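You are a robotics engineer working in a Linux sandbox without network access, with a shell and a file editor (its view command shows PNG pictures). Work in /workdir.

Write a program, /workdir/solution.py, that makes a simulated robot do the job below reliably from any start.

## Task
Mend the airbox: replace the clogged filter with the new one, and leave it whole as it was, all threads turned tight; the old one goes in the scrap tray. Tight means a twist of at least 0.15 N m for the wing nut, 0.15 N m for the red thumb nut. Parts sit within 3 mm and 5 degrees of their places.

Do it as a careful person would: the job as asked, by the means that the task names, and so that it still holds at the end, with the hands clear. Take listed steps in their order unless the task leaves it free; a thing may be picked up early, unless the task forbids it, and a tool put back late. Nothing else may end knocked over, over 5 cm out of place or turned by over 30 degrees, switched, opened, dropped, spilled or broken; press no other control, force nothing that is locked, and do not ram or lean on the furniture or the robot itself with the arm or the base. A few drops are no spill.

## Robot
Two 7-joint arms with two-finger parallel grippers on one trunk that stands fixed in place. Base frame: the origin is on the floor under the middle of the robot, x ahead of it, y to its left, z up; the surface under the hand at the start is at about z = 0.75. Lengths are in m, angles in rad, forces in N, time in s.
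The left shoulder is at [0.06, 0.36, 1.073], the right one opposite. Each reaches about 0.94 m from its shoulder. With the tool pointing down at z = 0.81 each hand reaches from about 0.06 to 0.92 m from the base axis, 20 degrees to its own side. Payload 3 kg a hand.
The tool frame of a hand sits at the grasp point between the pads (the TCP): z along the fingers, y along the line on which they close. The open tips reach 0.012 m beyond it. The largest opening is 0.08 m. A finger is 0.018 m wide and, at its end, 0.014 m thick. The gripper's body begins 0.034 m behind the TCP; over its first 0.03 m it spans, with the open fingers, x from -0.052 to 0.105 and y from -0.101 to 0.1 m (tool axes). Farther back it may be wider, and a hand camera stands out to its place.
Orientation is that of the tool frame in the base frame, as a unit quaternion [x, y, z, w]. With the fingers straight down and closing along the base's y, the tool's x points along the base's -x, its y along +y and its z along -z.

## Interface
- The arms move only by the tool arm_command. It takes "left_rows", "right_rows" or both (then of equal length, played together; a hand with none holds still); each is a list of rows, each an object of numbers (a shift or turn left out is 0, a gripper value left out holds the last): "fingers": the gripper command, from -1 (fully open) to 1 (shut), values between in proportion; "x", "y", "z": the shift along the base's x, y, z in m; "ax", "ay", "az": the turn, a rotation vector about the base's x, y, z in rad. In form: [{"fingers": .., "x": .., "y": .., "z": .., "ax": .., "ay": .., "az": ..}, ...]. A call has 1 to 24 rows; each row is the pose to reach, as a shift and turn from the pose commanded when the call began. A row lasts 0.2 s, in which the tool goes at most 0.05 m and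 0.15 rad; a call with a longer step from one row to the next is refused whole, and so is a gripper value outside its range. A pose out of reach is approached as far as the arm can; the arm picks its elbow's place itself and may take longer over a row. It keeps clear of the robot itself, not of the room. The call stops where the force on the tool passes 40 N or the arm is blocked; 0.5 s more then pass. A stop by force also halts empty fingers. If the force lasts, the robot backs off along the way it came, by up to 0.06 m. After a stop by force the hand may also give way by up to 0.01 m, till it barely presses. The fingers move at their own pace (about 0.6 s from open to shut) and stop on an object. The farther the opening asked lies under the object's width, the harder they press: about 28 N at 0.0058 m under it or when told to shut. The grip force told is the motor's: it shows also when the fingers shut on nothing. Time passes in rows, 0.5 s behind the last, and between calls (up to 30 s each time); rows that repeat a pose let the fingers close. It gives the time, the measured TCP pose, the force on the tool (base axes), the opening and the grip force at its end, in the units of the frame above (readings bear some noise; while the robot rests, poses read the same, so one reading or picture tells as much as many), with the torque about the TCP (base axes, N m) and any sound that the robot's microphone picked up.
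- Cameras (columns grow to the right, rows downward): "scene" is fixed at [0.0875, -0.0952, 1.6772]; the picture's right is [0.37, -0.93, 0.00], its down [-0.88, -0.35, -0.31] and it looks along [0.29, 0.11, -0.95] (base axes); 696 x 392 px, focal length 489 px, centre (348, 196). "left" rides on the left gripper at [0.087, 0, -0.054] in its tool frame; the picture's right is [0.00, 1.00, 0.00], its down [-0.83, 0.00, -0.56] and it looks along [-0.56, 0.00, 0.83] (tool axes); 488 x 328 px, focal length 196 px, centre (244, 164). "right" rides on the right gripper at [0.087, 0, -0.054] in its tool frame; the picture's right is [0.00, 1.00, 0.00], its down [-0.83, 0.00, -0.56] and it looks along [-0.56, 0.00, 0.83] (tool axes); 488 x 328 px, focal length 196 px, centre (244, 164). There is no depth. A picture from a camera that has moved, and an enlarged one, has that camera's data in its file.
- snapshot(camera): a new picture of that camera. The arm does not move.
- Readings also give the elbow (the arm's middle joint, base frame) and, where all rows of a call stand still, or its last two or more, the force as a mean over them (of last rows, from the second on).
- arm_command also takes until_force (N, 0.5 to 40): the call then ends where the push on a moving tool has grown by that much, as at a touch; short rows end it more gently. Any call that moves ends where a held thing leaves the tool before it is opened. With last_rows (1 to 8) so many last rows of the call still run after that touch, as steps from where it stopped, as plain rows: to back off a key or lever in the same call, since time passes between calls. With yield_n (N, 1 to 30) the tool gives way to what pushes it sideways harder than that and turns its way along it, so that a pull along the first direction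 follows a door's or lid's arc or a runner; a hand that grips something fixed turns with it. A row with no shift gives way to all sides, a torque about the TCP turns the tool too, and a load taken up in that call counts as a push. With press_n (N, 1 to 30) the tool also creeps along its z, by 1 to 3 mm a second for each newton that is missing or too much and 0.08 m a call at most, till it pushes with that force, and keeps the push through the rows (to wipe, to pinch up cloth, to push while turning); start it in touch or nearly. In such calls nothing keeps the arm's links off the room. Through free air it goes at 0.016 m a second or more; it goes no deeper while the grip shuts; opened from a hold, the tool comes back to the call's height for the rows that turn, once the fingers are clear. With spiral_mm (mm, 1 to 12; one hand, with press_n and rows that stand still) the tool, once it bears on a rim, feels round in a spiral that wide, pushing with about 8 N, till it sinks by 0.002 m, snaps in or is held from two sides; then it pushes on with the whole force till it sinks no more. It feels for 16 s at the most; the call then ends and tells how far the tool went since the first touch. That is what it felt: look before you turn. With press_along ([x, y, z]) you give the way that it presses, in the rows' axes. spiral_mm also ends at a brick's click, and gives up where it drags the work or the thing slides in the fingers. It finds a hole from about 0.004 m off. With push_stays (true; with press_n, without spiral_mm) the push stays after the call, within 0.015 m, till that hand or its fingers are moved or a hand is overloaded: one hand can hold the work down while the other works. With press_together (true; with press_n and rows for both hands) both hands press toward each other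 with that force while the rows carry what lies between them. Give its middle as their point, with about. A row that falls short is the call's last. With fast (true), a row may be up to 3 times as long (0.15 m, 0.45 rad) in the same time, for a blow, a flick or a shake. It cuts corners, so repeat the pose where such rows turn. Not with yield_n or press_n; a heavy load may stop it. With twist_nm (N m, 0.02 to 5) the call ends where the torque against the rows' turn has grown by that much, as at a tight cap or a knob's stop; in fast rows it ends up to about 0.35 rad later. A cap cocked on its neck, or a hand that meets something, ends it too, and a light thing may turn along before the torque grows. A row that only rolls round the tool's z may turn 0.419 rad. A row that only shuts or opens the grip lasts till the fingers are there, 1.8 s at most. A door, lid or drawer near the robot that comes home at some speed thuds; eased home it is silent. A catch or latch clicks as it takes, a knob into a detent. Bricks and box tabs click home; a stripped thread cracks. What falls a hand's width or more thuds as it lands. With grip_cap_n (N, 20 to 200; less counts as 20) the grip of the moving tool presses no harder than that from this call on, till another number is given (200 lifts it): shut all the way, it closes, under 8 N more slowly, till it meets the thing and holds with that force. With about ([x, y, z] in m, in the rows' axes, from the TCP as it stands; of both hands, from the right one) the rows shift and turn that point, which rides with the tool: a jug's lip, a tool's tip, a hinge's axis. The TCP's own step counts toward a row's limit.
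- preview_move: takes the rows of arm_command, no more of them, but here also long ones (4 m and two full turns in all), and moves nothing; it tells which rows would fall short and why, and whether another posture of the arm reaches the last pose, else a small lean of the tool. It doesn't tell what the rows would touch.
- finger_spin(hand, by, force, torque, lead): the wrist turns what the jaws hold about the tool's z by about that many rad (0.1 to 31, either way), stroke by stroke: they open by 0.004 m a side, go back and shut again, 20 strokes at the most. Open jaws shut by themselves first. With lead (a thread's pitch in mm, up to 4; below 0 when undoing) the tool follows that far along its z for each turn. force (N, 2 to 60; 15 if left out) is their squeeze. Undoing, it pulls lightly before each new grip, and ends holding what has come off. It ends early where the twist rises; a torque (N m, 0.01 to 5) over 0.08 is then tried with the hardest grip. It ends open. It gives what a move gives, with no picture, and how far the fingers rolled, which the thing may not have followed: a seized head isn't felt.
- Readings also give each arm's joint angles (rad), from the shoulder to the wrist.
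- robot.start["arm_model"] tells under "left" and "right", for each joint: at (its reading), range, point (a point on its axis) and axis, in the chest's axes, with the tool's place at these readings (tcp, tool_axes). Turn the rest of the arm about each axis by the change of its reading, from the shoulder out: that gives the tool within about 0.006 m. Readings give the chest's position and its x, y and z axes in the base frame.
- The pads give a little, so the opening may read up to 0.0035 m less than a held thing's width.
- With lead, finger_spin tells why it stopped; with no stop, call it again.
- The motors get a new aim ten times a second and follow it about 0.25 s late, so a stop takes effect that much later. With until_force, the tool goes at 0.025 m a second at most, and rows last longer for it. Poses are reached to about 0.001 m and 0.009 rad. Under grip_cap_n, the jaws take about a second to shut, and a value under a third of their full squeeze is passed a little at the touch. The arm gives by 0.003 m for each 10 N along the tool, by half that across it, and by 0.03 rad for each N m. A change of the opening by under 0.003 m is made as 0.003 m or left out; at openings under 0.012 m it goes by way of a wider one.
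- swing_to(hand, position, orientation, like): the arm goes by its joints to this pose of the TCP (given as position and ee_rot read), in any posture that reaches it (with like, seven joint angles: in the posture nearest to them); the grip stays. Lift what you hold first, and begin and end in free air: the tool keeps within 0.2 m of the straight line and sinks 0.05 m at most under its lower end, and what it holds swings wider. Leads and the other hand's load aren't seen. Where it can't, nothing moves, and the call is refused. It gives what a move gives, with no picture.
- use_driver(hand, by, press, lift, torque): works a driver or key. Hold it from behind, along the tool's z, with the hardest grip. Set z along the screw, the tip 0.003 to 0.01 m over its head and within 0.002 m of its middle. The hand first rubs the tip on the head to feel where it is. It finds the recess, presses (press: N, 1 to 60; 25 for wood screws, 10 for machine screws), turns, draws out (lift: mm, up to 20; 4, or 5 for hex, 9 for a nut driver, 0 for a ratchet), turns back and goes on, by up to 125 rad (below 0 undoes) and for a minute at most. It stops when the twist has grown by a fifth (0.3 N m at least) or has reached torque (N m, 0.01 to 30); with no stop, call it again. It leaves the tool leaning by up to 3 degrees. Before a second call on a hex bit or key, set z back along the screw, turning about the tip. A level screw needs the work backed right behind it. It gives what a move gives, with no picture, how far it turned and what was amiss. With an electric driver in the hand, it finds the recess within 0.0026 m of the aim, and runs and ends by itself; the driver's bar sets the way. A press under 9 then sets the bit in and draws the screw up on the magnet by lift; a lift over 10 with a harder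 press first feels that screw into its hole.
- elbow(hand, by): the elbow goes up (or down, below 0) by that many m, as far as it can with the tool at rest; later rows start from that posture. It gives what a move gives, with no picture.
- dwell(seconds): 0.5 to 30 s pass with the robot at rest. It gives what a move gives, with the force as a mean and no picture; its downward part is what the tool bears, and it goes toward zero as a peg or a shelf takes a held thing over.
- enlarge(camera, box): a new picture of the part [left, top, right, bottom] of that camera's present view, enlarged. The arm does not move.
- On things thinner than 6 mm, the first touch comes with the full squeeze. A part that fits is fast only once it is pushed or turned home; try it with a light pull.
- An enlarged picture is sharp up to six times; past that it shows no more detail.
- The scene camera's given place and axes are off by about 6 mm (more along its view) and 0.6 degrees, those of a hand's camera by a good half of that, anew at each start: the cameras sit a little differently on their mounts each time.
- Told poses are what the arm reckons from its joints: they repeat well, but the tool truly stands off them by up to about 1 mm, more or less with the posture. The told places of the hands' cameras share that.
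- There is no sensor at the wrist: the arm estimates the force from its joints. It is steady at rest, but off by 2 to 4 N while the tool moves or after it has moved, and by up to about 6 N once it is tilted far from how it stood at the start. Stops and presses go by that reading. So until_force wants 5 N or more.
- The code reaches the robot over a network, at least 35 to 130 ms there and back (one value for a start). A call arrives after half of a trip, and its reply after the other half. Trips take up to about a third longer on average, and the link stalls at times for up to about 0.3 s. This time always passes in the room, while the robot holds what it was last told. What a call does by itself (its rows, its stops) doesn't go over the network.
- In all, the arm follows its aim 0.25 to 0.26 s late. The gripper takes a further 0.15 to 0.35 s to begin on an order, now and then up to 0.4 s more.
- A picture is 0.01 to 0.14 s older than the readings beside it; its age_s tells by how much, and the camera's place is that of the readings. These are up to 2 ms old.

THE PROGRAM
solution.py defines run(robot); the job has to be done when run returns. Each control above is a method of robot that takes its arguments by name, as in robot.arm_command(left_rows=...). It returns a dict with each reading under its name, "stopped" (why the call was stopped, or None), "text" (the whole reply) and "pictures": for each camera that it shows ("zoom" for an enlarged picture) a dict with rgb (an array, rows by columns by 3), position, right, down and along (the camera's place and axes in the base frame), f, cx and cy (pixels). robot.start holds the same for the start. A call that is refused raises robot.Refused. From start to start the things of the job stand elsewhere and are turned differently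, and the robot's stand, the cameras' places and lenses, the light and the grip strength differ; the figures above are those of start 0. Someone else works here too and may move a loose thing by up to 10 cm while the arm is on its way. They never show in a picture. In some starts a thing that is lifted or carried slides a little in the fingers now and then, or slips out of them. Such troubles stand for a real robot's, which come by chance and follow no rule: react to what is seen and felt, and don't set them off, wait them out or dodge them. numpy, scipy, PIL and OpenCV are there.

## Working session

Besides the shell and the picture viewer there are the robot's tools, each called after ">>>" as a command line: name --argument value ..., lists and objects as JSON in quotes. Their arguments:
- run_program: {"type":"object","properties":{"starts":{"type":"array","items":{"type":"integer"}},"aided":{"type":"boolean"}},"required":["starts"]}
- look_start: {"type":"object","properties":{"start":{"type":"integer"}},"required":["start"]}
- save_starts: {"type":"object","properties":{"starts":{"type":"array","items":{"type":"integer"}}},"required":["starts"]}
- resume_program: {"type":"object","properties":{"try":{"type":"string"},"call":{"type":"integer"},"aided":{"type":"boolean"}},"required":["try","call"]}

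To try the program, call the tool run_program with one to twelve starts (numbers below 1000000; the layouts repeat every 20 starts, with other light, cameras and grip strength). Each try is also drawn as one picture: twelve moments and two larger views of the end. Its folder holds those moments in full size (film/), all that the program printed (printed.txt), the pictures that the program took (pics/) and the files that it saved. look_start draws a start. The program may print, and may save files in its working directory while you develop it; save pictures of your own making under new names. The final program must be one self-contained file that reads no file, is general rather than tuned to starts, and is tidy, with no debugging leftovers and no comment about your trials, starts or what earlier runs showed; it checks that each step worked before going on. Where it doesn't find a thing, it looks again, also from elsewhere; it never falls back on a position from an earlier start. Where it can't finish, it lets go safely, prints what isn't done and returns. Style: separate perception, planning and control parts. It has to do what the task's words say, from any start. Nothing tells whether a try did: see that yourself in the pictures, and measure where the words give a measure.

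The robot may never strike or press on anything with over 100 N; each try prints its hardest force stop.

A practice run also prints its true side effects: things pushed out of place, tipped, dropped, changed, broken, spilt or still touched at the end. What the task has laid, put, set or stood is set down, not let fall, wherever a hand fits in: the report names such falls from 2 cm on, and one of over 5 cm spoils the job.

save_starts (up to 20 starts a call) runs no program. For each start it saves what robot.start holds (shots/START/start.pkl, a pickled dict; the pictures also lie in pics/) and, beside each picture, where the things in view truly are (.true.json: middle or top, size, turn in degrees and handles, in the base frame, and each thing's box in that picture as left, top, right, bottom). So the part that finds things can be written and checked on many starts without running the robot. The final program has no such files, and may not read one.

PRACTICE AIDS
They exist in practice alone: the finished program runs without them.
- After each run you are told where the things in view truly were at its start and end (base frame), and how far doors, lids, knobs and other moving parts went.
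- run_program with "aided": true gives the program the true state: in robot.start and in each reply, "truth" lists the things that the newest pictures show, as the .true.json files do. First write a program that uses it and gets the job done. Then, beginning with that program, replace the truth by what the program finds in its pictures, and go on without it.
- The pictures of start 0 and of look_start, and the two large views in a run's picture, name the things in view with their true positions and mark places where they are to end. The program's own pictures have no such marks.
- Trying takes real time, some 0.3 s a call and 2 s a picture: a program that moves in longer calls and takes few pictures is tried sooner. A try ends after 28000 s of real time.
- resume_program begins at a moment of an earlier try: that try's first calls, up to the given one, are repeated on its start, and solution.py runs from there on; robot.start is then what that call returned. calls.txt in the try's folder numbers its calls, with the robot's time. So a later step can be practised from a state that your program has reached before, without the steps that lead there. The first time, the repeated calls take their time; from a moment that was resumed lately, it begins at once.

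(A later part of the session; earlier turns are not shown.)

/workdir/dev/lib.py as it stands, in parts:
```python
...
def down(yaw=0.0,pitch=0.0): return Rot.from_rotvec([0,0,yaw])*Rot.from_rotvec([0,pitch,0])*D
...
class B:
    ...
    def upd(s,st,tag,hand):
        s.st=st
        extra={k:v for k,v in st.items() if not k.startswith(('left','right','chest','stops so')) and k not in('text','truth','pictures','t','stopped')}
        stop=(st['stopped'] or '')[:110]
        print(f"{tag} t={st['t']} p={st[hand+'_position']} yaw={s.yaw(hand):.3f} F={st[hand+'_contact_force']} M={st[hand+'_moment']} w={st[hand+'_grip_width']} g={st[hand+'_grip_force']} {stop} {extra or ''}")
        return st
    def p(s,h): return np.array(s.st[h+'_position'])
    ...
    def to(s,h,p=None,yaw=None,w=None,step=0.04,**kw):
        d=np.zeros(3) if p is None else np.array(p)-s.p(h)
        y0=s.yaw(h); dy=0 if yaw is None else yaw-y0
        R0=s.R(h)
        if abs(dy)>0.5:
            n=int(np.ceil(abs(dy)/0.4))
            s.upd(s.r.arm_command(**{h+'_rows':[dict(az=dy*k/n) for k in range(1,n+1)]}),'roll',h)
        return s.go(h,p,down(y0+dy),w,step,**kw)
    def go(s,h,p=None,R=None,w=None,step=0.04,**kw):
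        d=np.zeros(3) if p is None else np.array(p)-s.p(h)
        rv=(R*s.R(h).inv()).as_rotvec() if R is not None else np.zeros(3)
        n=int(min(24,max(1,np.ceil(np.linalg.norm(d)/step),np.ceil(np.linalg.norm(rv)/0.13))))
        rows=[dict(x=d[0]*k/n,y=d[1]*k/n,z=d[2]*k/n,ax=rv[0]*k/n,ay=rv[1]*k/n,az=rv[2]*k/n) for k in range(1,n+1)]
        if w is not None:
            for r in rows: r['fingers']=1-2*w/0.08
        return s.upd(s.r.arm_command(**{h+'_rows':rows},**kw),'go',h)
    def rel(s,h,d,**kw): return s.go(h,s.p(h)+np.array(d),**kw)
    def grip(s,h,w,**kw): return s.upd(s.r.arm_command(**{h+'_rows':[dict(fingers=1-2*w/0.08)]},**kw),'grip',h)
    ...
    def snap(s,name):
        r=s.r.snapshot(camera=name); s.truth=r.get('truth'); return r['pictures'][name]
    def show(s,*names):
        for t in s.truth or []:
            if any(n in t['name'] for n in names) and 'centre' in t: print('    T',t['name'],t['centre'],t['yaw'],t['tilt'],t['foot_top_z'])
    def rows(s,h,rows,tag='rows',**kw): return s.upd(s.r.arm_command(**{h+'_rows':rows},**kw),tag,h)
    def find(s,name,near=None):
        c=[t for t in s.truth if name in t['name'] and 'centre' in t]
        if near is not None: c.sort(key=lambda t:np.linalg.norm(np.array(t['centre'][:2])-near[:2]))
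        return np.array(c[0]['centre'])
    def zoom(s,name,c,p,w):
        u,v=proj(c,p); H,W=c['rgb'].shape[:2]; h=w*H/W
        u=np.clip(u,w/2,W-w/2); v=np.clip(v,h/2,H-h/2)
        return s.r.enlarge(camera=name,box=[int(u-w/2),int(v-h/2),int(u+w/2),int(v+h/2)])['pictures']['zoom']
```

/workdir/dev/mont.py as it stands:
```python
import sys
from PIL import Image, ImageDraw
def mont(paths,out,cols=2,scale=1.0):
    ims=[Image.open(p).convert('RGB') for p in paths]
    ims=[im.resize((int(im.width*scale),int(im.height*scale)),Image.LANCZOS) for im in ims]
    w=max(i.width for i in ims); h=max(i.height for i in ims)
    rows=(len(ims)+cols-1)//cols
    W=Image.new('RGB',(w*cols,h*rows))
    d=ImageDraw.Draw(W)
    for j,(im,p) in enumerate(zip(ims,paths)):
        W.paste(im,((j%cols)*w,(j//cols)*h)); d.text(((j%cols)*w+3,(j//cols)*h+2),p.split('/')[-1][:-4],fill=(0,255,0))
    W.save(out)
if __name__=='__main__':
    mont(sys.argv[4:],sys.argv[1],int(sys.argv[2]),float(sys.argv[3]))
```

View /tmp/b.png

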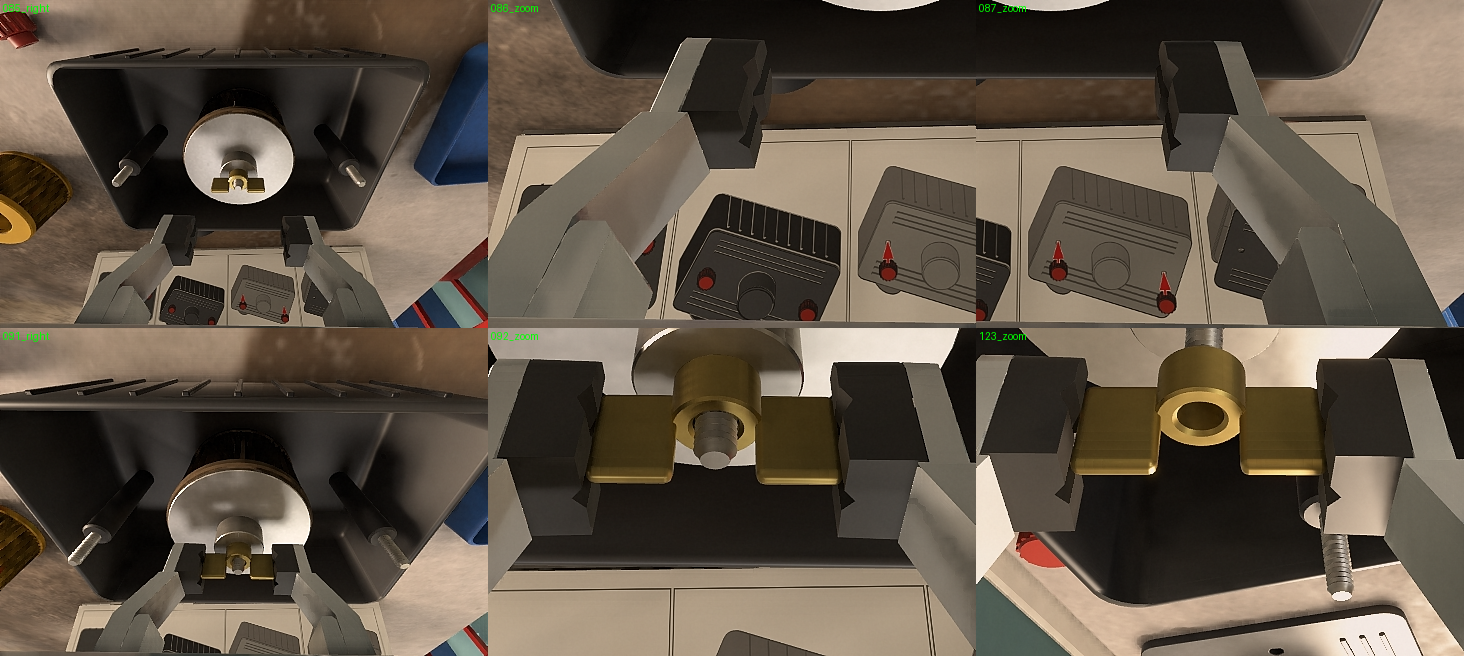

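```bash
cd /workdir; cat > dev/e.py <<'EOF'
def run(robot):
    b=B(robot); h='right'
    n=np.array([0.498,-0.171])
    f=lambda w:1-2*w/0.08
    def park(xy,z,w,yaw=0):
        b.to(h,[*xy,0.92],yaw); b.to(h,[*xy,z+0.010]); b.to(h,[*xy,z-0.004],until_force=6,step=0.003); b.grip(h,w); b.to(h,[*xy,0.90])
    b.grip(h,0)
    b.rel(h,[0,0,0.05],step=0.02); b.to(h,None,0)
    c=b.snap(h); b.zoom(h,c,b.p(h),120); b.zoom(h,c,[*n,0.83],100)
    park([0.66,-0.53],0.7645,0.05); c=b.snap(h); b.show('wing'); b.zoom(h,c,[0.66,-0.53,0.76],82)
    b.to(h,[*n,0.92],0,w=0.04); b.to(h,[*n,0.86]); b.to(h,[*n,0.829],until_force=8); b.grip(h,0)
    b.rel(h,[0,0,0.06],step=0.01)
    c=b.snap(h); b.show('plate'); b.zoom(h,c,b.p(h),240); b.zoom(h,c,[*n,0.81],160)
    park([0.57,-0.56],0.767,0.045); c=b.snap(h); b.show('plate'); b.zoom(h,c,[0.57,-0.56,0.76],130)
    b.to(h,[*n,0.90],0,w=0.011); c=b.snap(h); b.zoom(h,c,[*n,0.81],170); b.show('clogged')
    b.to(h,[*n,0.86]); b.to(h,[*n,0.813],until_force=6,step=0.01)
    c=b.snap(h)
    b.grip(h,0.018); b.grip(h,0.022); b.grip(h,0.03)
    c=b.snap(h); b.show('clogged')
    b.rel(h,[0,0,0.02],step=0.005); c=b.snap(h); b.show('clogged')
    b.rel(h,[0,0,0.09],step=0.02); c=b.snap(h); b.show('clogged'); b.zoom(h,c,b.p(h),240)
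    b.to(h,[0.482,0.077,0.92],0);  c=b.snap(h); b.show('clogged')
    b.to(h,[0.482,0.077,0.825]); b.to(h,[0.482,0.077,0.805],until_force=6,step=0.003); b.grip(h,0.008); b.to(h,[0.482,0.077,0.92])
    c=b.snap(h); b.show('clogged')
    b.to(h,[*n,0.92],0,w=0.04); c=b.snap(h); b.zoom(h,c,[*n,0.77],120)
    c=b.snap('scene'); b.zoom('scene',c,[*n,0.80],120)
EOF
cat dev/lib.py dev/e.py > solution.py
```

```text
(no output)
```

>>> resume_program --try "006_start13" --call 105 --aided true

```text
start 13: the program ran to its end; ended at 597 s after 56 calls; force stops 2, the hardest at 40 N; side effects: none; picture: runs/007_start13/film.png
truly, at the start (base frame, m): air filter housing middle [0.515, -0.159, 0.795], turned -91.0 degrees; new filter middle [0.565, -0.421, 0.779], turned 129.0 degrees; housing cover middle [0.501, -0.159, 0.836], turned -91.0 degrees; red thumb nut middle [0.502, -0.079, 0.833], turned -91.0 degrees; red thumb nut middle [0.5, -0.239, 0.833], turned -91.0 degrees; scrap tray top [0.482, 0.077, 0.754], turned -84.0 degrees; scrap tray middle [0.482, 0.077, 0.765], turned -84.0 degrees; airbox leaflet middle [0.797, -0.189, 0.883], turned -88.0 degrees
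truly, at the end (base frame, m): air filter housing middle [0.484, -0.171, 0.795], turned 91.0 degrees; new filter middle [0.565, -0.42, 0.779], turned 129.0 degrees; filter end plate middle [0.577, -0.611, 0.757], turned 67.0 degrees; housing cover middle [0.42, -0.56, 0.766], turned -90.0 degrees; red thumb nut middle [0.37, -0.331, 0.759], turned 85.0 degrees; red thumb nut middle [0.416, -0.334, 0.761], turned 103.0 degrees; clogged filter middle [0.483, 0.077, 0.783], turned 91.0 degrees; scrap tray top [0.482, 0.077, 0.754], turned -84.0 degrees; scrap tray middle [0.482, 0.077, 0.765], turned -84.0 degrees; airbox leaflet middle [0.797, -0.189, 0.883], turned -88.0 degrees
along as the tool got"}
grip t=567.8 p=[0.5698, -0.5604, 0.7659] yaw=-0.000 F=[1.6, -0.5, 1.0] M=[-0.14, -0.06, 0.04] w=0.0454 g=0.1  
go t=569.2 p=[0.5695, -0.5597, 0.8994] yaw=-0.002 F=[-0.2, 0.6, -2.5] M=[-0.2, -0.06, 0.0] w=0.0454 g=0.2  
    T filter end plate [0.577, -0.611, 0.757] 67.0 0 [0.75, 0.765]
go t=572.0 p=[0.4985, -0.1703, 0.9005] yaw=-0.002 F=[-0.8, 0.9, -2.0] M=[-0.28, -0.44, 0.18] w=0.0112 g=0.0  
    T clogged filter [0.498, -0.17, 0.783] 91.0 0 [0.754, 0.812]
go t=573.3 p=[0.4982, -0.1716, 0.8593] yaw=-0.000 F=[-1.5, -0.5, -2.9] M=[-0.04, -0.3, -0.04] w=0.0112 g=0.1  
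go t=575.7 p=[0.4979, -0.1714, 0.8135] yaw=0.000 F=[1.3, 0.5, -0.8] M=[-0.22, -0.03, 0.19] w=0.0112 g=0.1  
grip t=576.7 p=[0.4977, -0.1711, 0.8134] yaw=0.000 F=[0.6, -0.4, -0.7] M=[-0.1, -0.07, 0.14] w=0.017 g=0.1  
grip t=577.9 p=[0.4976, -0.1711, 0.8134] yaw=0.000 F=[0.1, -0.2, -0.8] M=[-0.09, -0.08, 0.14] w=0.0182 g=0.1  
grip t=583.4 p=[0.4977, -0.1711, 0.8134] yaw=0.000 F=[0.2, -0.3, -0.7] M=[-0.07, -0.09, 0.13] w=0.0211 g=0.2  
    T clogged filter [0.498, -0.172, 0.783] 91.0 0 [0.754, 0.812]
go t=585.0 p=[0.4976, -0.1712, 0.8336] yaw=0.000 F=[0.3, -0.1, -3.2] M=[-0.17, -0.11, 0.16] w=0.0211 g=0.0  
    T clogged filter [0.498, -0.172, 0.803] 91.0 0 [0.774, 0.832]
go t=586.6 p=[0.4976, -0.171, 0.9239] yaw=-0.002 F=[3.1, -1.1, -3.8] M=[-0.07, 0.09, 0.05] w=0.0211 g=0.0  
    T clogged filter [0.498, -0.171, 0.893] 91.0 0 [0.864, 0.922]
go t=588.9 p=[0.4822, 0.0769, 0.9194] yaw=0.000 F=[0.9, -1.0, -2.1] M=[-0.01, -0.23, 0.22] w=0.0211 g=0.1  
    T clogged filter [0.483, 0.076, 0.889] 91.0 0 [0.86, 0.918]
go t=590.1 p=[0.4819, 0.0771, 0.8256] yaw=-0.002 F=[0.0, 0.0, -1.6] M=[-0.04, -0.33, 0.15] w=0.0211 g=0.1  
go t=591.9 p=[0.4822, 0.0774, 0.8135] yaw=0.000 F=[0.6, 0.4, -1.5] M=[0.02, -0.22, 0.15] w=0.0211 g=0.1 stopped in row 6 (right hand): the force on the tool changed by as much as was asked; the commanded pose now l {'stopped in row 6 (right hand)': "the force on the tool changed by as much as was asked; the commanded pose now lies on the row's line, as far along as the tool got"}
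grip t=593.8 p=[0.4822, 0.0774, 0.8135] yaw=0.000 F=[0.6, 0.2, -1.4] M=[-0.02, -0.26, 0.16] w=0.0083 g=0.1  
go t=595.0 p=[0.4822, 0.0762, 0.921] yaw=0.000 F=[0.8, 1.7, -1.3] M=[-0.2, -0.21, 0.0] w=0.0083 g=0.1  
    T clogged filter [0.483, 0.077, 0.783] 91.0 0 [0.754, 0.812]
go t=597.1 p=[0.4985, -0.1713, 0.9194] yaw=0.002 F=[-0.7, 0.1, -0.3] M=[-0.1, -0.32, -0.03] w=0.0403 g=0.1
```

```bash
cd /workdir; R=$(ls -d runs/* | tail -1); echo $R; head -36 $R/printed.txt| cut -c1-170; ls $R/pics/*.png | xargs -n1 basename | tr '\n' ' '
```

```text
runs/007_start13
grip t=539.4 p=[0.4975, -0.1714, 0.8522] yaw=4.370 F=[0.6, -0.8, -1.8] M=[-0.12, -0.1, 0.1] w=0.0333 g=42.6  
go t=540.5 p=[0.4974, -0.1721, 0.9025] yaw=4.370 F=[0.9, -0.4, -2.4] M=[0.15, -0.07, -0.05] w=0.0333 g=42.7  
roll t=543.5 p=[0.4978, -0.1719, 0.9025] yaw=0.010 F=[0.0, 1.0, -0.2] M=[-0.2, -0.21, 0.07] w=0.0333 g=42.4  
go t=544.3 p=[0.4977, -0.1719, 0.9026] yaw=-0.008 F=[2.1, -0.2, -2.2] M=[0.05, -0.18, 0.26] w=0.0333 g=42.7  
go t=547.2 p=[0.6548, -0.5184, 0.9199] yaw=-0.008 F=[0.6, 2.4, -1.5] M=[-0.4, -0.19, 0.08] w=0.0333 g=42.5 stopped in row 10 (right hand): the force on the tool passed it
go t=548.1 p=[0.6543, -0.5181, 0.9075] yaw=-0.014 F=[-1.7, 5.5, -1.9] M=[-0.38, -0.33, -0.14] w=0.0333 g=43.0 stopped in row 2 (right hand): the force on the tool passed 
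go t=549.3 p=[0.6548, -0.5182, 0.9014] yaw=-0.016 F=[-1.5, 3.1, -0.8] M=[-0.12, -0.23, -0.04] w=0.0333 g=42.9 stopped in row 3 (right hand): the force on the tool changed
grip t=550.9 p=[0.6548, -0.5184, 0.9013] yaw=-0.016 F=[-0.8, -1.0, 0.9] M=[-0.08, -0.29, 0.01] w=0.0502 g=0.0  {'heard': 'thud'}
go t=551.7 p=[0.6576, -0.519, 0.8995] yaw=-0.032 F=[-14.0, 23.6, -4.1] M=[-1.33, -1.17, -0.85] w=0.0502 g=0.0  
    T wing nut [0.446, -0.614, 0.759] -92.0 121 [0.75, 0.769]
go t=554.3 p=[0.5007, -0.1827, 0.9217] yaw=0.020 F=[0.7, 0.5, -1.6] M=[-0.11, -0.29, 0.09] w=0.0403 g=0.1  
go t=555.4 p=[0.4976, -0.1711, 0.86] yaw=0.020 F=[0.5, 0.5, -1.8] M=[-0.17, -0.12, 0.15] w=0.0403 g=0.0  
go t=557.2 p=[0.4982, -0.171, 0.8293] yaw=0.022 F=[1.5, -0.3, -0.1] M=[-0.08, -0.15, -0.02] w=0.0403 g=0.1  
grip t=558.4 p=[0.4982, -0.171, 0.8293] yaw=0.022 F=[1.7, -0.4, 0.3] M=[-0.15, -0.12, 0.02] w=0.0253 g=44.6  
go t=560.1 p=[0.498, -0.1717, 0.8889] yaw=0.022 F=[0.7, -0.6, -1.9] M=[0.03, -0.18, 0.01] w=0.0253 g=43.7  
    T filter end plate [0.498, -0.172, 0.879] 91.0 0 [0.871, 0.887]
go t=562.9 p=[0.5707, -0.5593, 0.9206] yaw=-0.002 F=[1.3, 1.3, -1.9] M=[-0.21, -0.11, 0.06] w=0.0253 g=43.8  
go t=564.2 p=[0.5702, -0.56, 0.7829] yaw=-0.002 F=[2.7, 0.3, -0.3] M=[-0.09, 0.28, 0.1] w=0.0 g=32.3 stopped in row 4 (right hand): the held thing left the tool; the comm
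go t=566.5 p=[0.5703, -0.5607, 0.766] yaw=0.000 F=[-0.8, 0.2, -2.6] M=[-0.16, -0.16, 0.11] w=0.0 g=32.5 stopped in row 7 (right hand): the force on the tool changed by as
grip t=567.8 p=[0.5698, -0.5604, 0.7659] yaw=-0.000 F=[1.6, -0.5, 1.0] M=[-0.14, -0.06, 0.04] w=0.0454 g=0.1  
go t=569.2 p=[0.5695, -0.5597, 0.8994] yaw=-0.002 F=[-0.2, 0.6, -2.5] M=[-0.2, -0.06, 0.0] w=0.0454 g=0.2  
    T filter end plate [0.577, -0.611, 0.757] 67.0 0 [0.75, 0.765]
go t=572.0 p=[0.4985, -0.1703, 0.9005] yaw=-0.002 F=[-0.8, 0.9, -2.0] M=[-0.28, -0.44, 0.18] w=0.0112 g=0.0  
    T clogged filter [0.498, -0.17, 0.783] 91.0 0 [0.754, 0.812]
go t=573.3 p=[0.4982, -0.1716, 0.8593] yaw=-0.000 F=[-1.5, -0.5, -2.9] M=[-0.04, -0.3, -0.04] w=0.0112 g=0.1  
go t=575.7 p=[0.4979, -0.1714, 0.8135] yaw=0.000 F=[1.3, 0.5, -0.8] M=[-0.22, -0.03, 0.19] w=0.0112 g=0.1  
grip t=576.7 p=[0.4977, -0.1711, 0.8134] yaw=0.000 F=[0.6, -0.4, -0.7] M=[-0.1, -0.07, 0.14] w=0.017 g=0.1  
grip t=577.9 p=[0.4976, -0.1711, 0.8134] yaw=0.000 F=[0.1, -0.2, -0.8] M=[-0.09, -0.08, 0.14] w=0.0182 g=0.1  
grip t=583.4 p=[0.4977, -0.1711, 0.8134] yaw=0.000 F=[0.2, -0.3, -0.7] M=[-0.07, -0.09, 0.13] w=0.0211 g=0.2  
    T clogged filter [0.498, -0.172, 0.783] 91.0 0 [0.754, 0.812]
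go t=585.0 p=[0.4976, -0.1712, 0.8336] yaw=0.000 F=[0.3, -0.1, -3.2] M=[-0.17, -0.11, 0.16] w=0.0211 g=0.0  
    T clogged filter [0.498, -0.172, 0.803] 91.0 0 [0.774, 0.832]
go t=586.6 p=[0.4976, -0.171, 0.9239] yaw=-0.002 F=[3.1, -1.1, -3.8] M=[-0.07, 0.09, 0.05] w=0.0211 g=0.0  
    T clogged filter [0.498, -0.171, 0.893] 91.0 0 [0.864, 0.922]
go t=588.9 p=[0.4822, 0.0769, 0.9194] yaw=0.000 F=[0.9, -1.0, -2.1] M=[-0.01, -0.23, 0.22] w=0.0211 g=0.1  
    T clogged filter [0.483, 0.076, 0.889] 91.0 0 [0.86, 0.918]
129_right.png 130_zoom.png 131_zoom.png 137_right.png 138_zoom.png 144_right.png 145_zoom.png 146_zoom.png 153_right.png 154_zoom.png 156_right.png 157_zoom.png 160_right.png 164_right.png 166_right.png 168_right.png 169_zoom.png 171_right.png 176_right.png 179_right.png 180_zoom.png 181_scene.png 182_zoom.png 
```

```bash
cd /workdir; P=runs/007_start13/pics; python3 dev/mont.py /tmp/b.png 3 1.0 $P/129_right.png $P/130_zoom.png $P/137_right.png $P/144_right.png $P/145_zoom.png $P/153_right.png $P/156_right.png $P/157_zoom.png $P/168_right.png $P/169_zoom.png $P/179_right.png $P/180_zoom.png; ls runs/007_start13/film; python3 dev/mont.py /tmp/a.png 2 1.0 runs/007_start13/film/0[2-3]*.png  $P/181_scene.png $P/182_zoom.png
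```

```text
00_422s.png
01_449s.png
02_449s.png
03_475s.png
04_501s.png
05_538s.png
06_538s.png
07_566s.png
08_597s.png
09_597s.png
10_597s.png
11_597s.png
```

View /tmp/b.png

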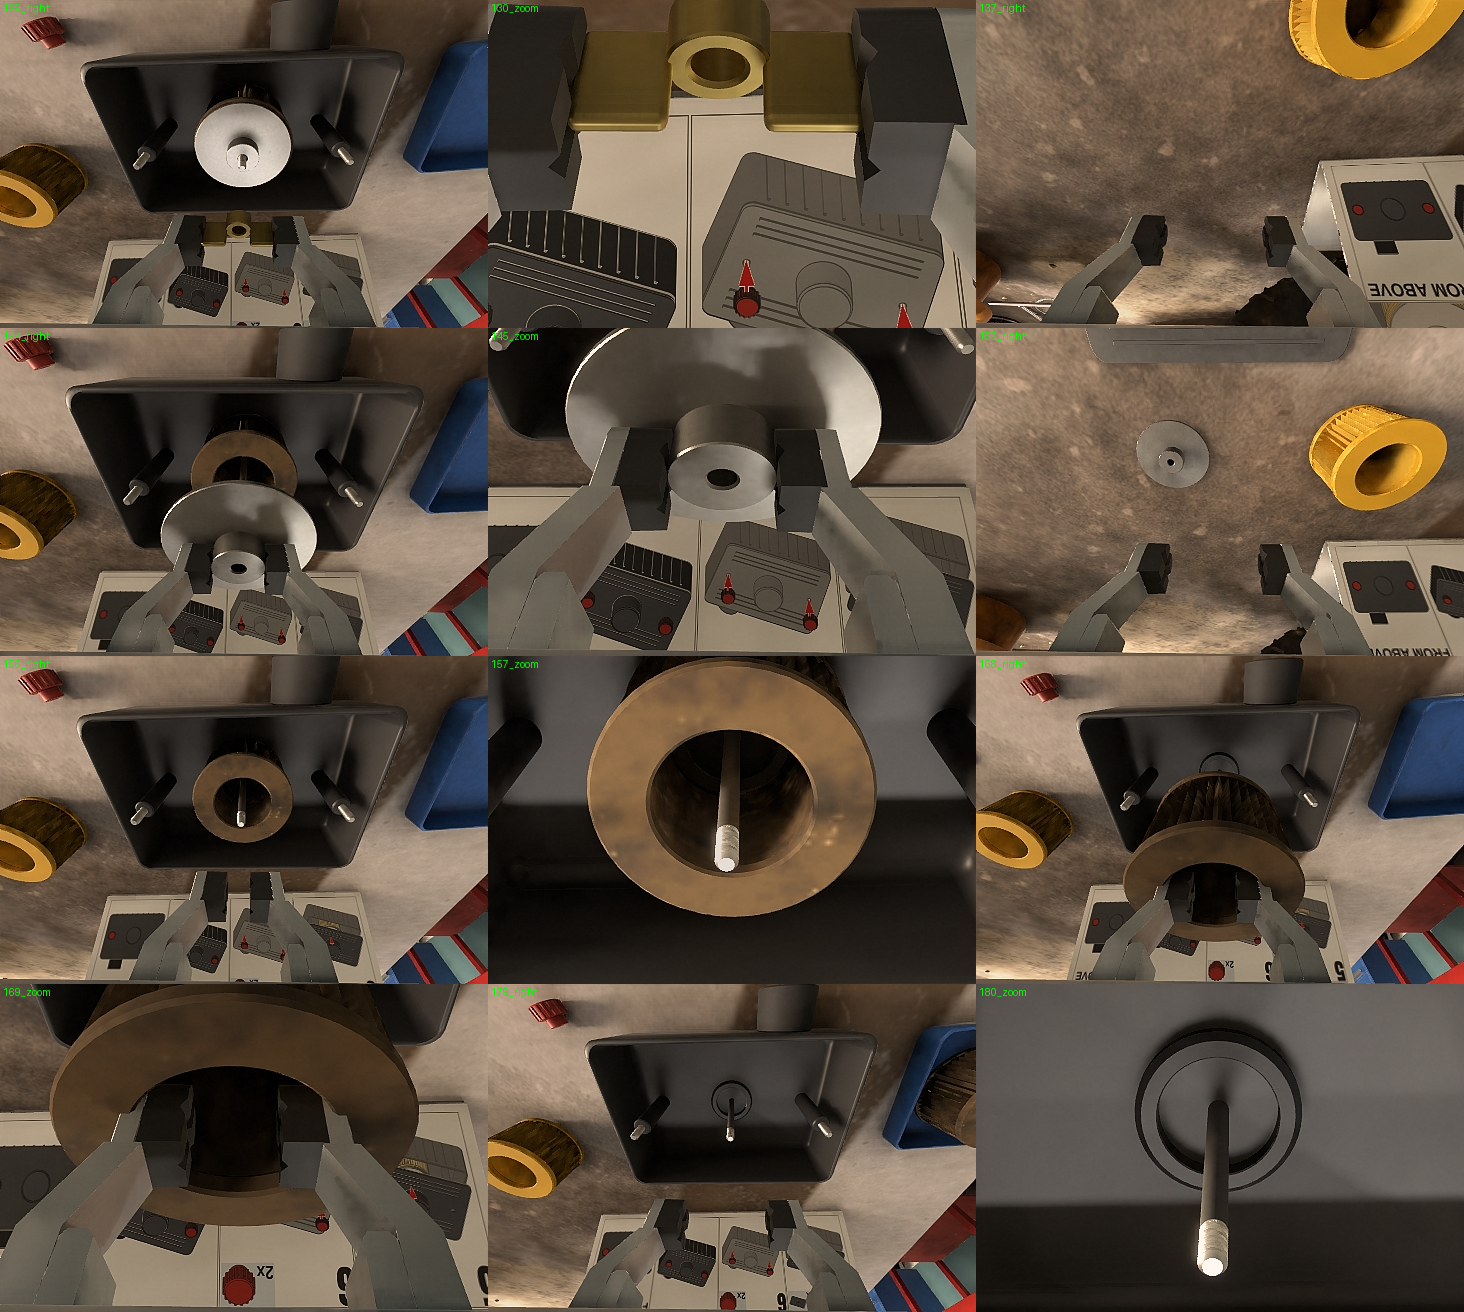

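View /tmp/a.png

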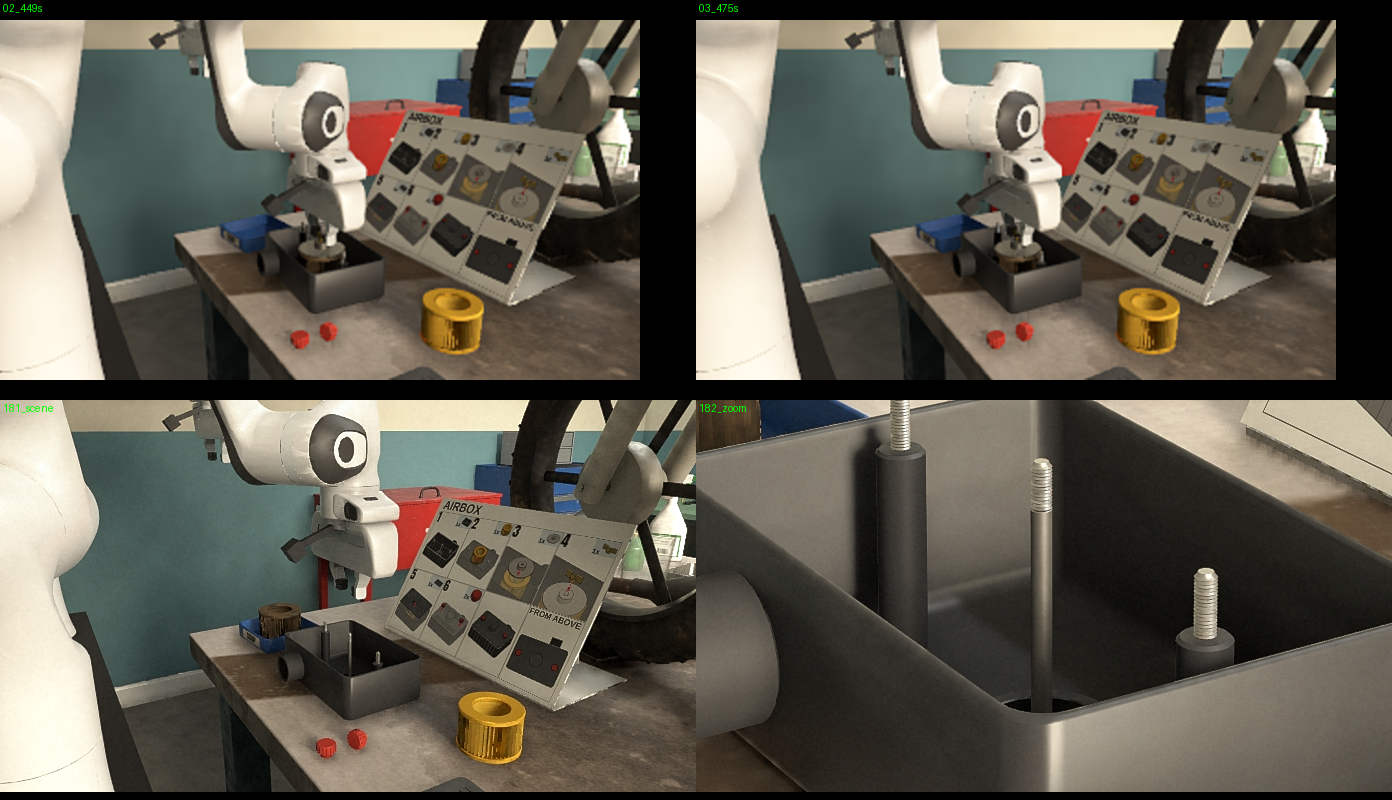

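```bash
cd /workdir; cat > dev/ortho.py <<'EOF'
import pickle,numpy as np,cv2,json,sys
def ortho(c,z=0.75,x0=0.15,x1=0.85,y0=-0.9,y1=0.55,res=0.0032):
    xs=np.arange(x1,x0,-res); ys=np.arange(y1,y0,-res)
    X,Y=np.meshgrid(xs,ys,indexing='ij')
    d=np.stack([X,Y,np.full_like(X,z)],-1)-c['position']
    w=d@c['along']
    u=c['cx']+c['f']*(d@c['right'])/w-0.5; v=c['cy']+c['f']*(d@c['down'])/w-0.5
    u[w<0.01]=-10
    im=cv2.remap(c['rgb'],u.astype('f4'),v.astype('f4'),cv2.INTER_LINEAR)
    for x in np.arange(0.2,0.85,0.1):
        for y in np.arange(-0.8,0.55,0.1):
            cv2.circle(im,(int((y1-y)/res),int((x1-x)/res)),2 if abs(y)<.01 or abs(x-.5)<.01 else 1,(0,255,0),-1)
    return im
if __name__=='__main__':
    ims=[]
    for i in [int(a) for a in sys.argv[1:]]:
        s=pickle.load(open(f'shots/{i}/start.pkl','rb'))
        im=ortho(s['pictures']['scene']); cv2.putText(im,str(i),(3,15),0,0.6,(255,255,0),2); ims.append(im)
    while len(ims)%3: ims.append(ims[0]*0)
    cv2.imwrite('/tmp/a.png',np.vstack([np.hstack(ims[k:k+3]) for k in range(0,len(ims),3)])[...,::-1])
EOF
python3 dev/ortho.py 0 1 2 3 4 5 6 7 8 9 10 11 12 13 14 15 17 19
```

```text
(no output)
```

View /tmp/a.png

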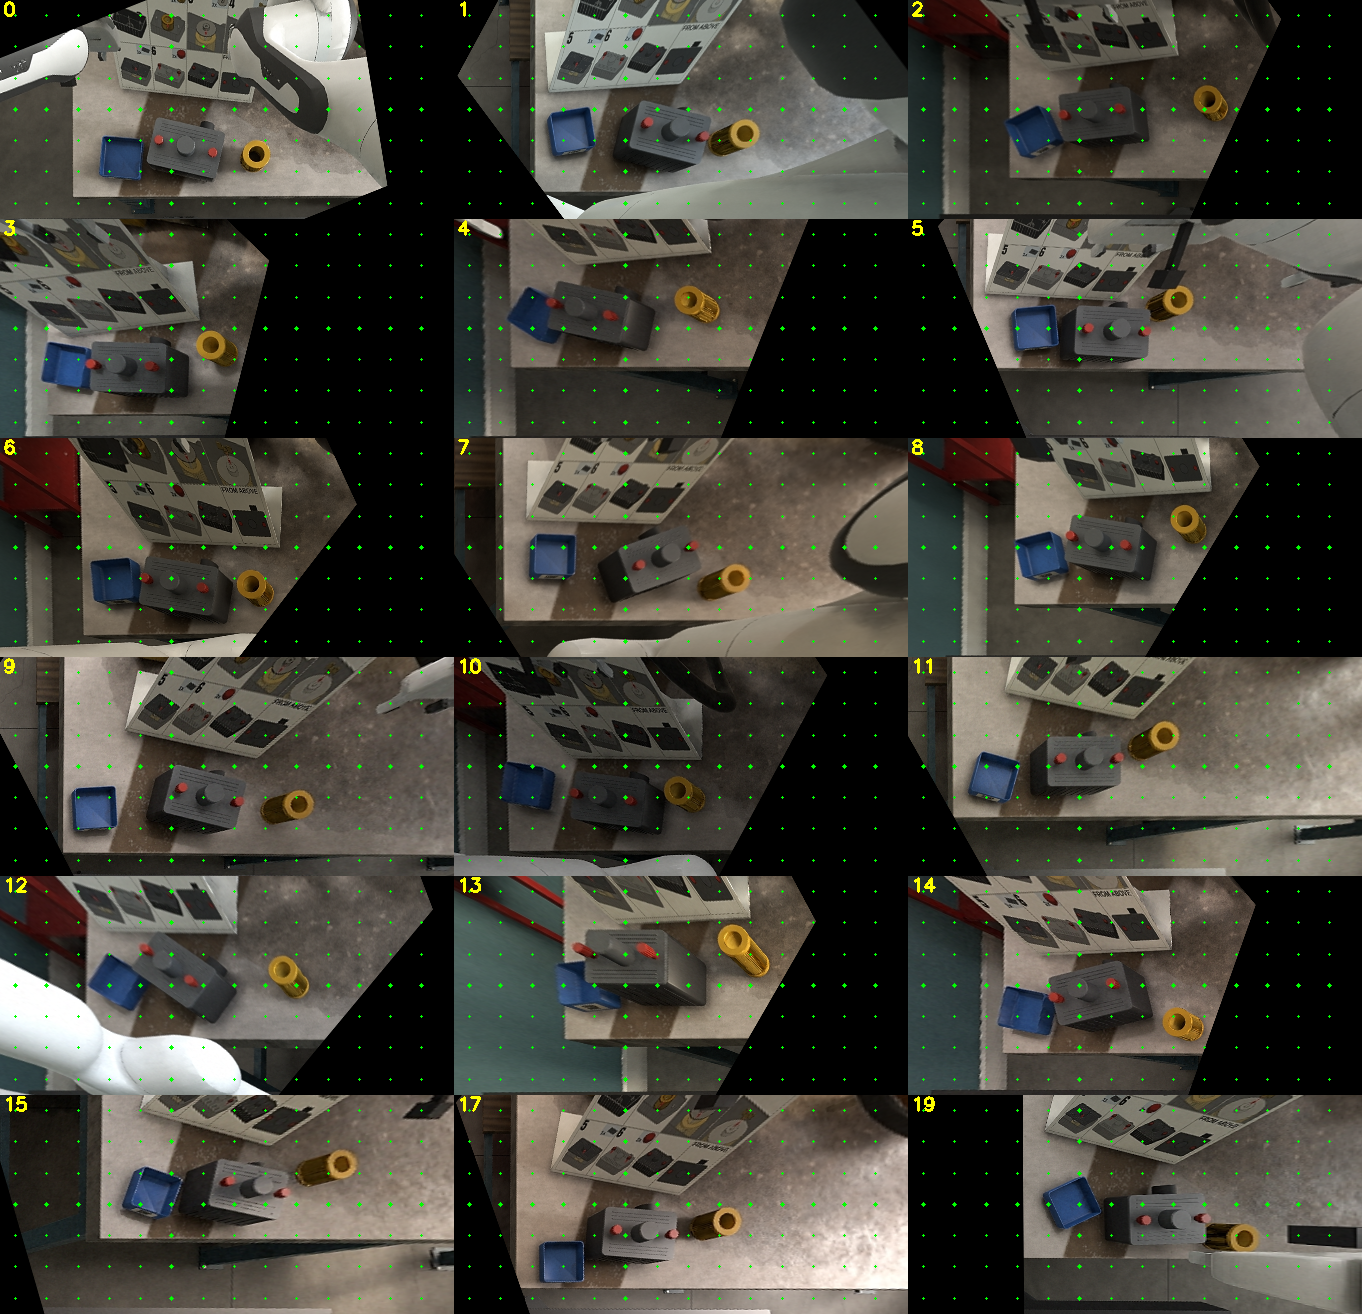

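```bash
cd /workdir; sed -i "s/'stops so'))/'stops so','stopped'))/" dev/lib.py; cat > dev/e.py <<'EOF'
def run(robot):
    b=B(robot); h='right'
    n=np.array([0.499,-0.17])
    b.to(h,[*n,0.88],1.0-1.0,w=0.044); b.to(h,[*n,0.86]); b.to(h,[*n,0.8405],step=0.01)
    b.grip(h,0)
    b.rows(h,[dict(z=0)]*5,'press',press_n=15)
    for k in range(8):
        b.rows(h,[dict(az=0.02),dict(az=0.04)],'undo',press_n=15)
    b.snap('scene'); b.show('wing','air filter')
    b.rows(h,[dict(az=0.1*(i+1)) for i in range(12)],'undo',press_n=15)
    b.snap('scene'); b.show('wing','air filter')
    b.rows(h,[dict(az=-0.1*(i+1)) for i in range(8)],'do',press_n=15,twist_nm=0.2)
    for tw in (0.2,0.1):
        b.rows(h,[dict(az=-0.04*(i+1)) for i in range(24)],'do%.1f'%tw,press_n=15,twist_nm=tw)
        b.snap('scene'); b.show('wing','air filter')
    for k in range(16):
        st=b.rows(h,[dict(az=-0.02),dict(az=-0.04)],'do',press_n=25)
        if k%4==3: b.snap('scene'); b.show('wing','air filter')
EOF
cat dev/lib.py dev/e.py > solution.py
```

```text
(no output)
```

>>> resume_program --try "005_start13" --call 58 --aided true

```text
start 13: the program ran to its end; ended at 466 s after 41 calls; force stops 0; side effects: ab plate is still touched; ab wing is still touched; picture: runs/008_start13/film.png
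truly, at the start (base frame, m): air filter housing middle [0.515, -0.159, 0.795], turned -91.0 degrees; new filter middle [0.565, -0.421, 0.779], turned 129.0 degrees; housing cover middle [0.501, -0.159, 0.836], turned -91.0 degrees; red thumb nut middle [0.502, -0.079, 0.833], turned -91.0 degrees; red thumb nut middle [0.5, -0.239, 0.833], turned -91.0 degrees; scrap tray top [0.482, 0.077, 0.754], turned -84.0 degrees; scrap tray middle [0.482, 0.077, 0.765], turned -84.0 degrees; airbox leaflet middle [0.797, -0.189, 0.883], turned -88.0 degrees
truly, at the end (base frame, m): air filter housing middle [0.514, -0.166, 0.795], turned -89.0 degrees; new filter middle [0.565, -0.421, 0.779], turned 129.0 degrees; filter end plate middle [0.499, -0.167, 0.819], turned -90.0 degrees; housing cover middle [0.42, -0.56, 0.766], turned -90.0 degrees; wing nut middle [0.5, -0.166, 0.835], turned -83.0 degrees; red thumb nut middle [0.37, -0.331, 0.759], turned 85.0 degrees; red thumb nut middle [0.416, -0.334, 0.761], turned 103.0 degrees; clogged filter middle [0.5, -0.166, 0.783], turned -89.0 degrees; scrap tray top [0.482, 0.077, 0.754], turned -84.0 degrees; scrap tray middle [0.482, 0.077, 0.765], turned -84.0 degrees; airbox leaflet middle [0.797, -0.189, 0.883], turned -88.0 degrees
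M=[0.11, -0.17, -0.01] w=0.0333 g=43.5 stopped in row 2 (right hand): the torque grew by the amount asked; the commanded pose is now the measured one 
    T air filter housing [0.513, -0.169, 0.795] -89.0 0 [0.75, 0.84]
    T wing nut [0.499, -0.169, 0.835] -83.0 0 [0.827, 0.843]
do t=450.6 p=[0.5003, -0.1687, 0.8382] yaw=0.104 F=[-7.1, -4.2, 24.0] M=[-0.08, 0.01, 0.42] w=0.0333 g=43.9  
do t=451.6 p=[0.5005, -0.1686, 0.8381] yaw=0.072 F=[-8.5, -6.0, 22.8] M=[0.24, -0.21, 0.41] w=0.0333 g=43.6  
do t=452.6 p=[0.5007, -0.1685, 0.8381] yaw=0.034 F=[-7.9, -4.3, 26.9] M=[0.1, 0.02, 0.51] w=0.0333 g=43.4  
do t=453.6 p=[0.501, -0.1682, 0.838] yaw=-0.010 F=[-11.1, -4.4, 26.5] M=[-0.37, -0.46, 0.46] w=0.0333 g=44.1  
    T air filter housing [0.514, -0.169, 0.795] -89.0 0 [0.75, 0.84]
    T wing nut [0.5, -0.169, 0.835] -89.0 0 [0.827, 0.843]
do t=454.6 p=[0.5014, -0.1682, 0.838] yaw=-0.042 F=[-3.5, -3.1, 24.0] M=[-0.51, 0.03, 0.71] w=0.0333 g=43.5  
do t=455.6 p=[0.5016, -0.1685, 0.838] yaw=-0.080 F=[-6.5, -4.1, 25.3] M=[-0.34, -0.28, 0.65] w=0.033 g=44.0  
do t=456.6 p=[0.5014, -0.1685, 0.838] yaw=-0.116 F=[-5.4, -4.6, 25.9] M=[-0.08, -0.3, 0.77] w=0.0326 g=43.8  
do t=457.6 p=[0.5011, -0.1685, 0.838] yaw=-0.160 F=[-5.4, -4.8, 23.9] M=[0.12, -0.33, 0.83] w=0.0326 g=44.2  
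    T air filter housing [0.514, -0.169, 0.795] -89.0 0 [0.75, 0.84]
    T wing nut [0.5, -0.169, 0.835] -89.0 0 [0.827, 0.843]
do t=458.6 p=[0.5011, -0.1685, 0.838] yaw=-0.202 F=[-5.6, -4.8, 25.5] M=[0.16, 0.02, 0.68] w=0.0326 g=43.9  
do t=459.5 p=[0.5013, -0.1686, 0.838] yaw=-0.249 F=[-6.0, -4.0, 22.0] M=[-0.23, -0.34, 0.49] w=0.0326 g=43.7  
do t=460.5 p=[0.5019, -0.1687, 0.8378] yaw=-0.297 F=[-3.5, -5.0, 24.1] M=[-0.25, -0.26, 0.25] w=0.0323 g=43.8  
do t=461.5 p=[0.5027, -0.1687, 0.8379] yaw=-0.342 F=[-4.2, -3.1, 25.9] M=[-0.5, -0.1, 0.28] w=0.0317 g=43.8  
    T air filter housing [0.514, -0.168, 0.795] -89.0 0 [0.75, 0.84]
    T wing nut [0.5, -0.169, 0.835] -89.0 0 [0.827, 0.843]
do t=462.6 p=[0.5032, -0.1689, 0.8379] yaw=-0.376 F=[-1.4, -4.5, 24.1] M=[-0.35, -0.11, 0.28] w=0.0314 g=44.4  
do t=463.5 p=[0.5038, -0.1695, 0.8381] yaw=-0.417 F=[0.2, -6.2, 24.2] M=[-0.09, -0.04, 0.11] w=0.0256 g=44.5  
do t=464.6 p=[0.5043, -0.1697, 0.8381] yaw=-0.458 F=[1.7, -7.8, 24.6] M=[-0.07, 0.03, 0.02] w=0.0253 g=43.7  
do t=465.5 p=[0.5046, -0.1699, 0.8382] yaw=-0.497 F=[-1.2, -6.9, 25.1] M=[-0.07, -0.23, 0.22] w=0.0253 g=44.0  
    T air filter housing [0.514, -0.166, 0.795] -89.0 0 [0.75, 0.84]
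```

```bash
cd /workdir; R=$(ls -d runs/* | tail -1); echo $R; head -28 $R/printed.txt| cut -c1-230
```

```text
runs/008_start13
go t=426.6 p=[0.4982, -0.1691, 0.8799] yaw=-0.004 F=[1.5, 0.6, -0.8] M=[0.04, -0.05, 0.25] w=0.0442 g=0.2  
go t=427.3 p=[0.4996, -0.1709, 0.8602] yaw=0.006 F=[0.3, -0.1, -0.7] M=[0.07, -0.3, 0.03] w=0.0442 g=0.0  
go t=429.0 p=[0.4991, -0.1689, 0.8404] yaw=-0.002 F=[0.8, -0.2, -1.0] M=[-0.01, -0.16, 0.16] w=0.0442 g=0.1  
grip t=430.2 p=[0.4991, -0.1689, 0.8404] yaw=-0.002 F=[1.1, -0.7, -1.0] M=[-0.02, -0.1, 0.15] w=0.0333 g=44.5  
press t=431.7 p=[0.4992, -0.1689, 0.8404] yaw=-0.004 F=[-4.3, -3.1, 15.3] M=[0.08, -0.12, 0.18] w=0.0333 g=43.8  
undo t=432.7 p=[0.4993, -0.1689, 0.8403] yaw=0.028 F=[-4.3, -0.9, 16.1] M=[-0.23, -0.15, -0.07] w=0.0333 g=44.7  
undo t=433.6 p=[0.4993, -0.1689, 0.8402] yaw=0.066 F=[-3.0, -1.5, 15.0] M=[-0.14, 0.13, -0.32] w=0.0333 g=44.7  
undo t=434.6 p=[0.4994, -0.1688, 0.84] yaw=0.110 F=[-4.0, -0.1, 14.9] M=[-0.31, -0.06, -0.21] w=0.0333 g=43.7  
undo t=435.6 p=[0.4996, -0.1688, 0.8399] yaw=0.156 F=[-2.4, -1.8, 11.6] M=[-0.14, 0.04, 0.07] w=0.0333 g=44.5  
undo t=436.5 p=[0.4995, -0.1686, 0.84] yaw=0.190 F=[-5.6, -2.2, 16.4] M=[-0.18, -0.08, -0.16] w=0.0333 g=44.0  
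undo t=437.5 p=[0.4996, -0.1686, 0.84] yaw=0.235 F=[-5.4, 0.1, 16.4] M=[-0.38, -0.08, -0.02] w=0.0333 g=44.0  
undo t=438.4 p=[0.4996, -0.1685, 0.84] yaw=0.273 F=[-5.1, -2.7, 15.0] M=[0.05, -0.27, 0.1] w=0.0333 g=43.8  
undo t=439.4 p=[0.4997, -0.1685, 0.8399] yaw=0.317 F=[-4.4, -2.1, 14.0] M=[-0.1, -0.02, 0.04] w=0.0333 g=43.6  
    T air filter housing [0.513, -0.169, 0.795] -90.0 0 [0.75, 0.84]
    T wing nut [0.499, -0.169, 0.835] -74.0 0 [0.827, 0.843]
undo t=442.5 p=[0.4995, -0.1683, 0.8399] yaw=1.520 F=[-3.7, -0.8, 17.6] M=[-0.21, -0.34, 0.2] w=0.0333 g=44.3  
    T air filter housing [0.514, -0.169, 0.795] -90.0 0 [0.75, 0.84]
    T wing nut [0.499, -0.169, 0.835] -5.0 0 [0.827, 0.843]
do t=444.7 p=[0.4998, -0.1683, 0.8397] yaw=0.721 F=[-2.5, -1.8, 13.8] M=[-0.08, 0.08, 0.3] w=0.0333 g=43.8  
do0.2 t=448.6 p=[0.5, -0.1686, 0.8394] yaw=0.144 F=[1.0, -1.5, -1.6] M=[0.06, -0.35, 0.22] w=0.0333 g=43.7 stopped in row 15 (right hand): the torque grew by the amount asked; the commanded pose is now the measured on 
    T air filter housing [0.514, -0.169, 0.795] -90.0 0 [0.75, 0.84]
    T wing nut [0.5, -0.169, 0.835] -83.0 0 [0.827, 0.843]
do0.1 t=449.6 p=[0.4998, -0.1686, 0.8393] yaw=0.134 F=[1.4, -1.2, -2.7] M=[0.11, -0.17, -0.01] w=0.0333 g=43.5 stopped in row 2 (right hand): the torque grew by the amount asked; the commanded pose is now the measured one 
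    T air filter housing [0.513, -0.169, 0.795] -89.0 0 [0.75, 0.84]
    T wing nut [0.499, -0.169, 0.835] -83.0 0 [0.827, 0.843]
do t=450.6 p=[0.5003, -0.1687, 0.8382] yaw=0.104 F=[-7.1, -4.2, 24.0] M=[-0.08, 0.01, 0.42] w=0.0333 g=43.9  
do t=451.6 p=[0.5005, -0.1686, 0.8381] yaw=0.072 F=[-8.5, -6.0, 22.8] M=[0.24, -0.21, 0.41] w=0.0333 g=43.6  
do t=452.6 p=[0.5007, -0.1685, 0.8381] yaw=0.034 F=[-7.9, -4.3, 26.9] M=[0.1, 0.02, 0.51] w=0.0333 g=43.4  
```

```bash
cd /workdir; cat > dev/e.py <<'EOF'
def run(robot):
    b=B(robot); h='right'
    b.truth=robot.start['truth']; n=b.find('cover')
    b.to('left',[b.p('left')[0],b.p('left')[1],1.13]); b.to('left',[0.32,0.58,1.15],0)
    b.to(h,[b.p(h)[0],b.p(h)[1],1.12])
    b.go(h,[0.36,-0.08,1.08],down(0,0.3)); b.snap(h)
    b.go(h,[0.38,-0.25,1.08],down(0,0.3)); b.snap(h)
    b.go(h,[0.38,-0.50,1.08],down(0,0.3)); b.snap(h)
    b.go(h,[0.38,-0.56,1.08],down(0,0.3)); b.snap(h)
    b.go(h,[0.38,-0.50,1.05],down(-0.3,-0.7)); b.snap(h)
    b.go(h,[0.38,-0.35,1.05],down(-0.5,-0.7)); b.snap(h)
    b.snap('scene')
    b.go(h,[n[0],n[1],1.0],down(0)); b.snap(h)
    b.to(h,[n[0],n[1],0.92],0); c=b.snap(h); b.zoom(h,c,[n[0],n[1],0.85],160)
    for y in (-1.4,1.5,3.0):
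        b.to(h,None,y); c=b.snap(h)
    b.zoom(h,c,[n[0],n[1],0.85],160)
    b.to(h,None,0)
    b.to(h,[n[0],n[1]-0.08,0.89],0); c=b.snap(h); b.zoom(h,c,[n[0],n[1]-0.08,0.84],120)
EOF
cat dev/lib.py dev/e.py > solution.py
```

```text
(no output)
```

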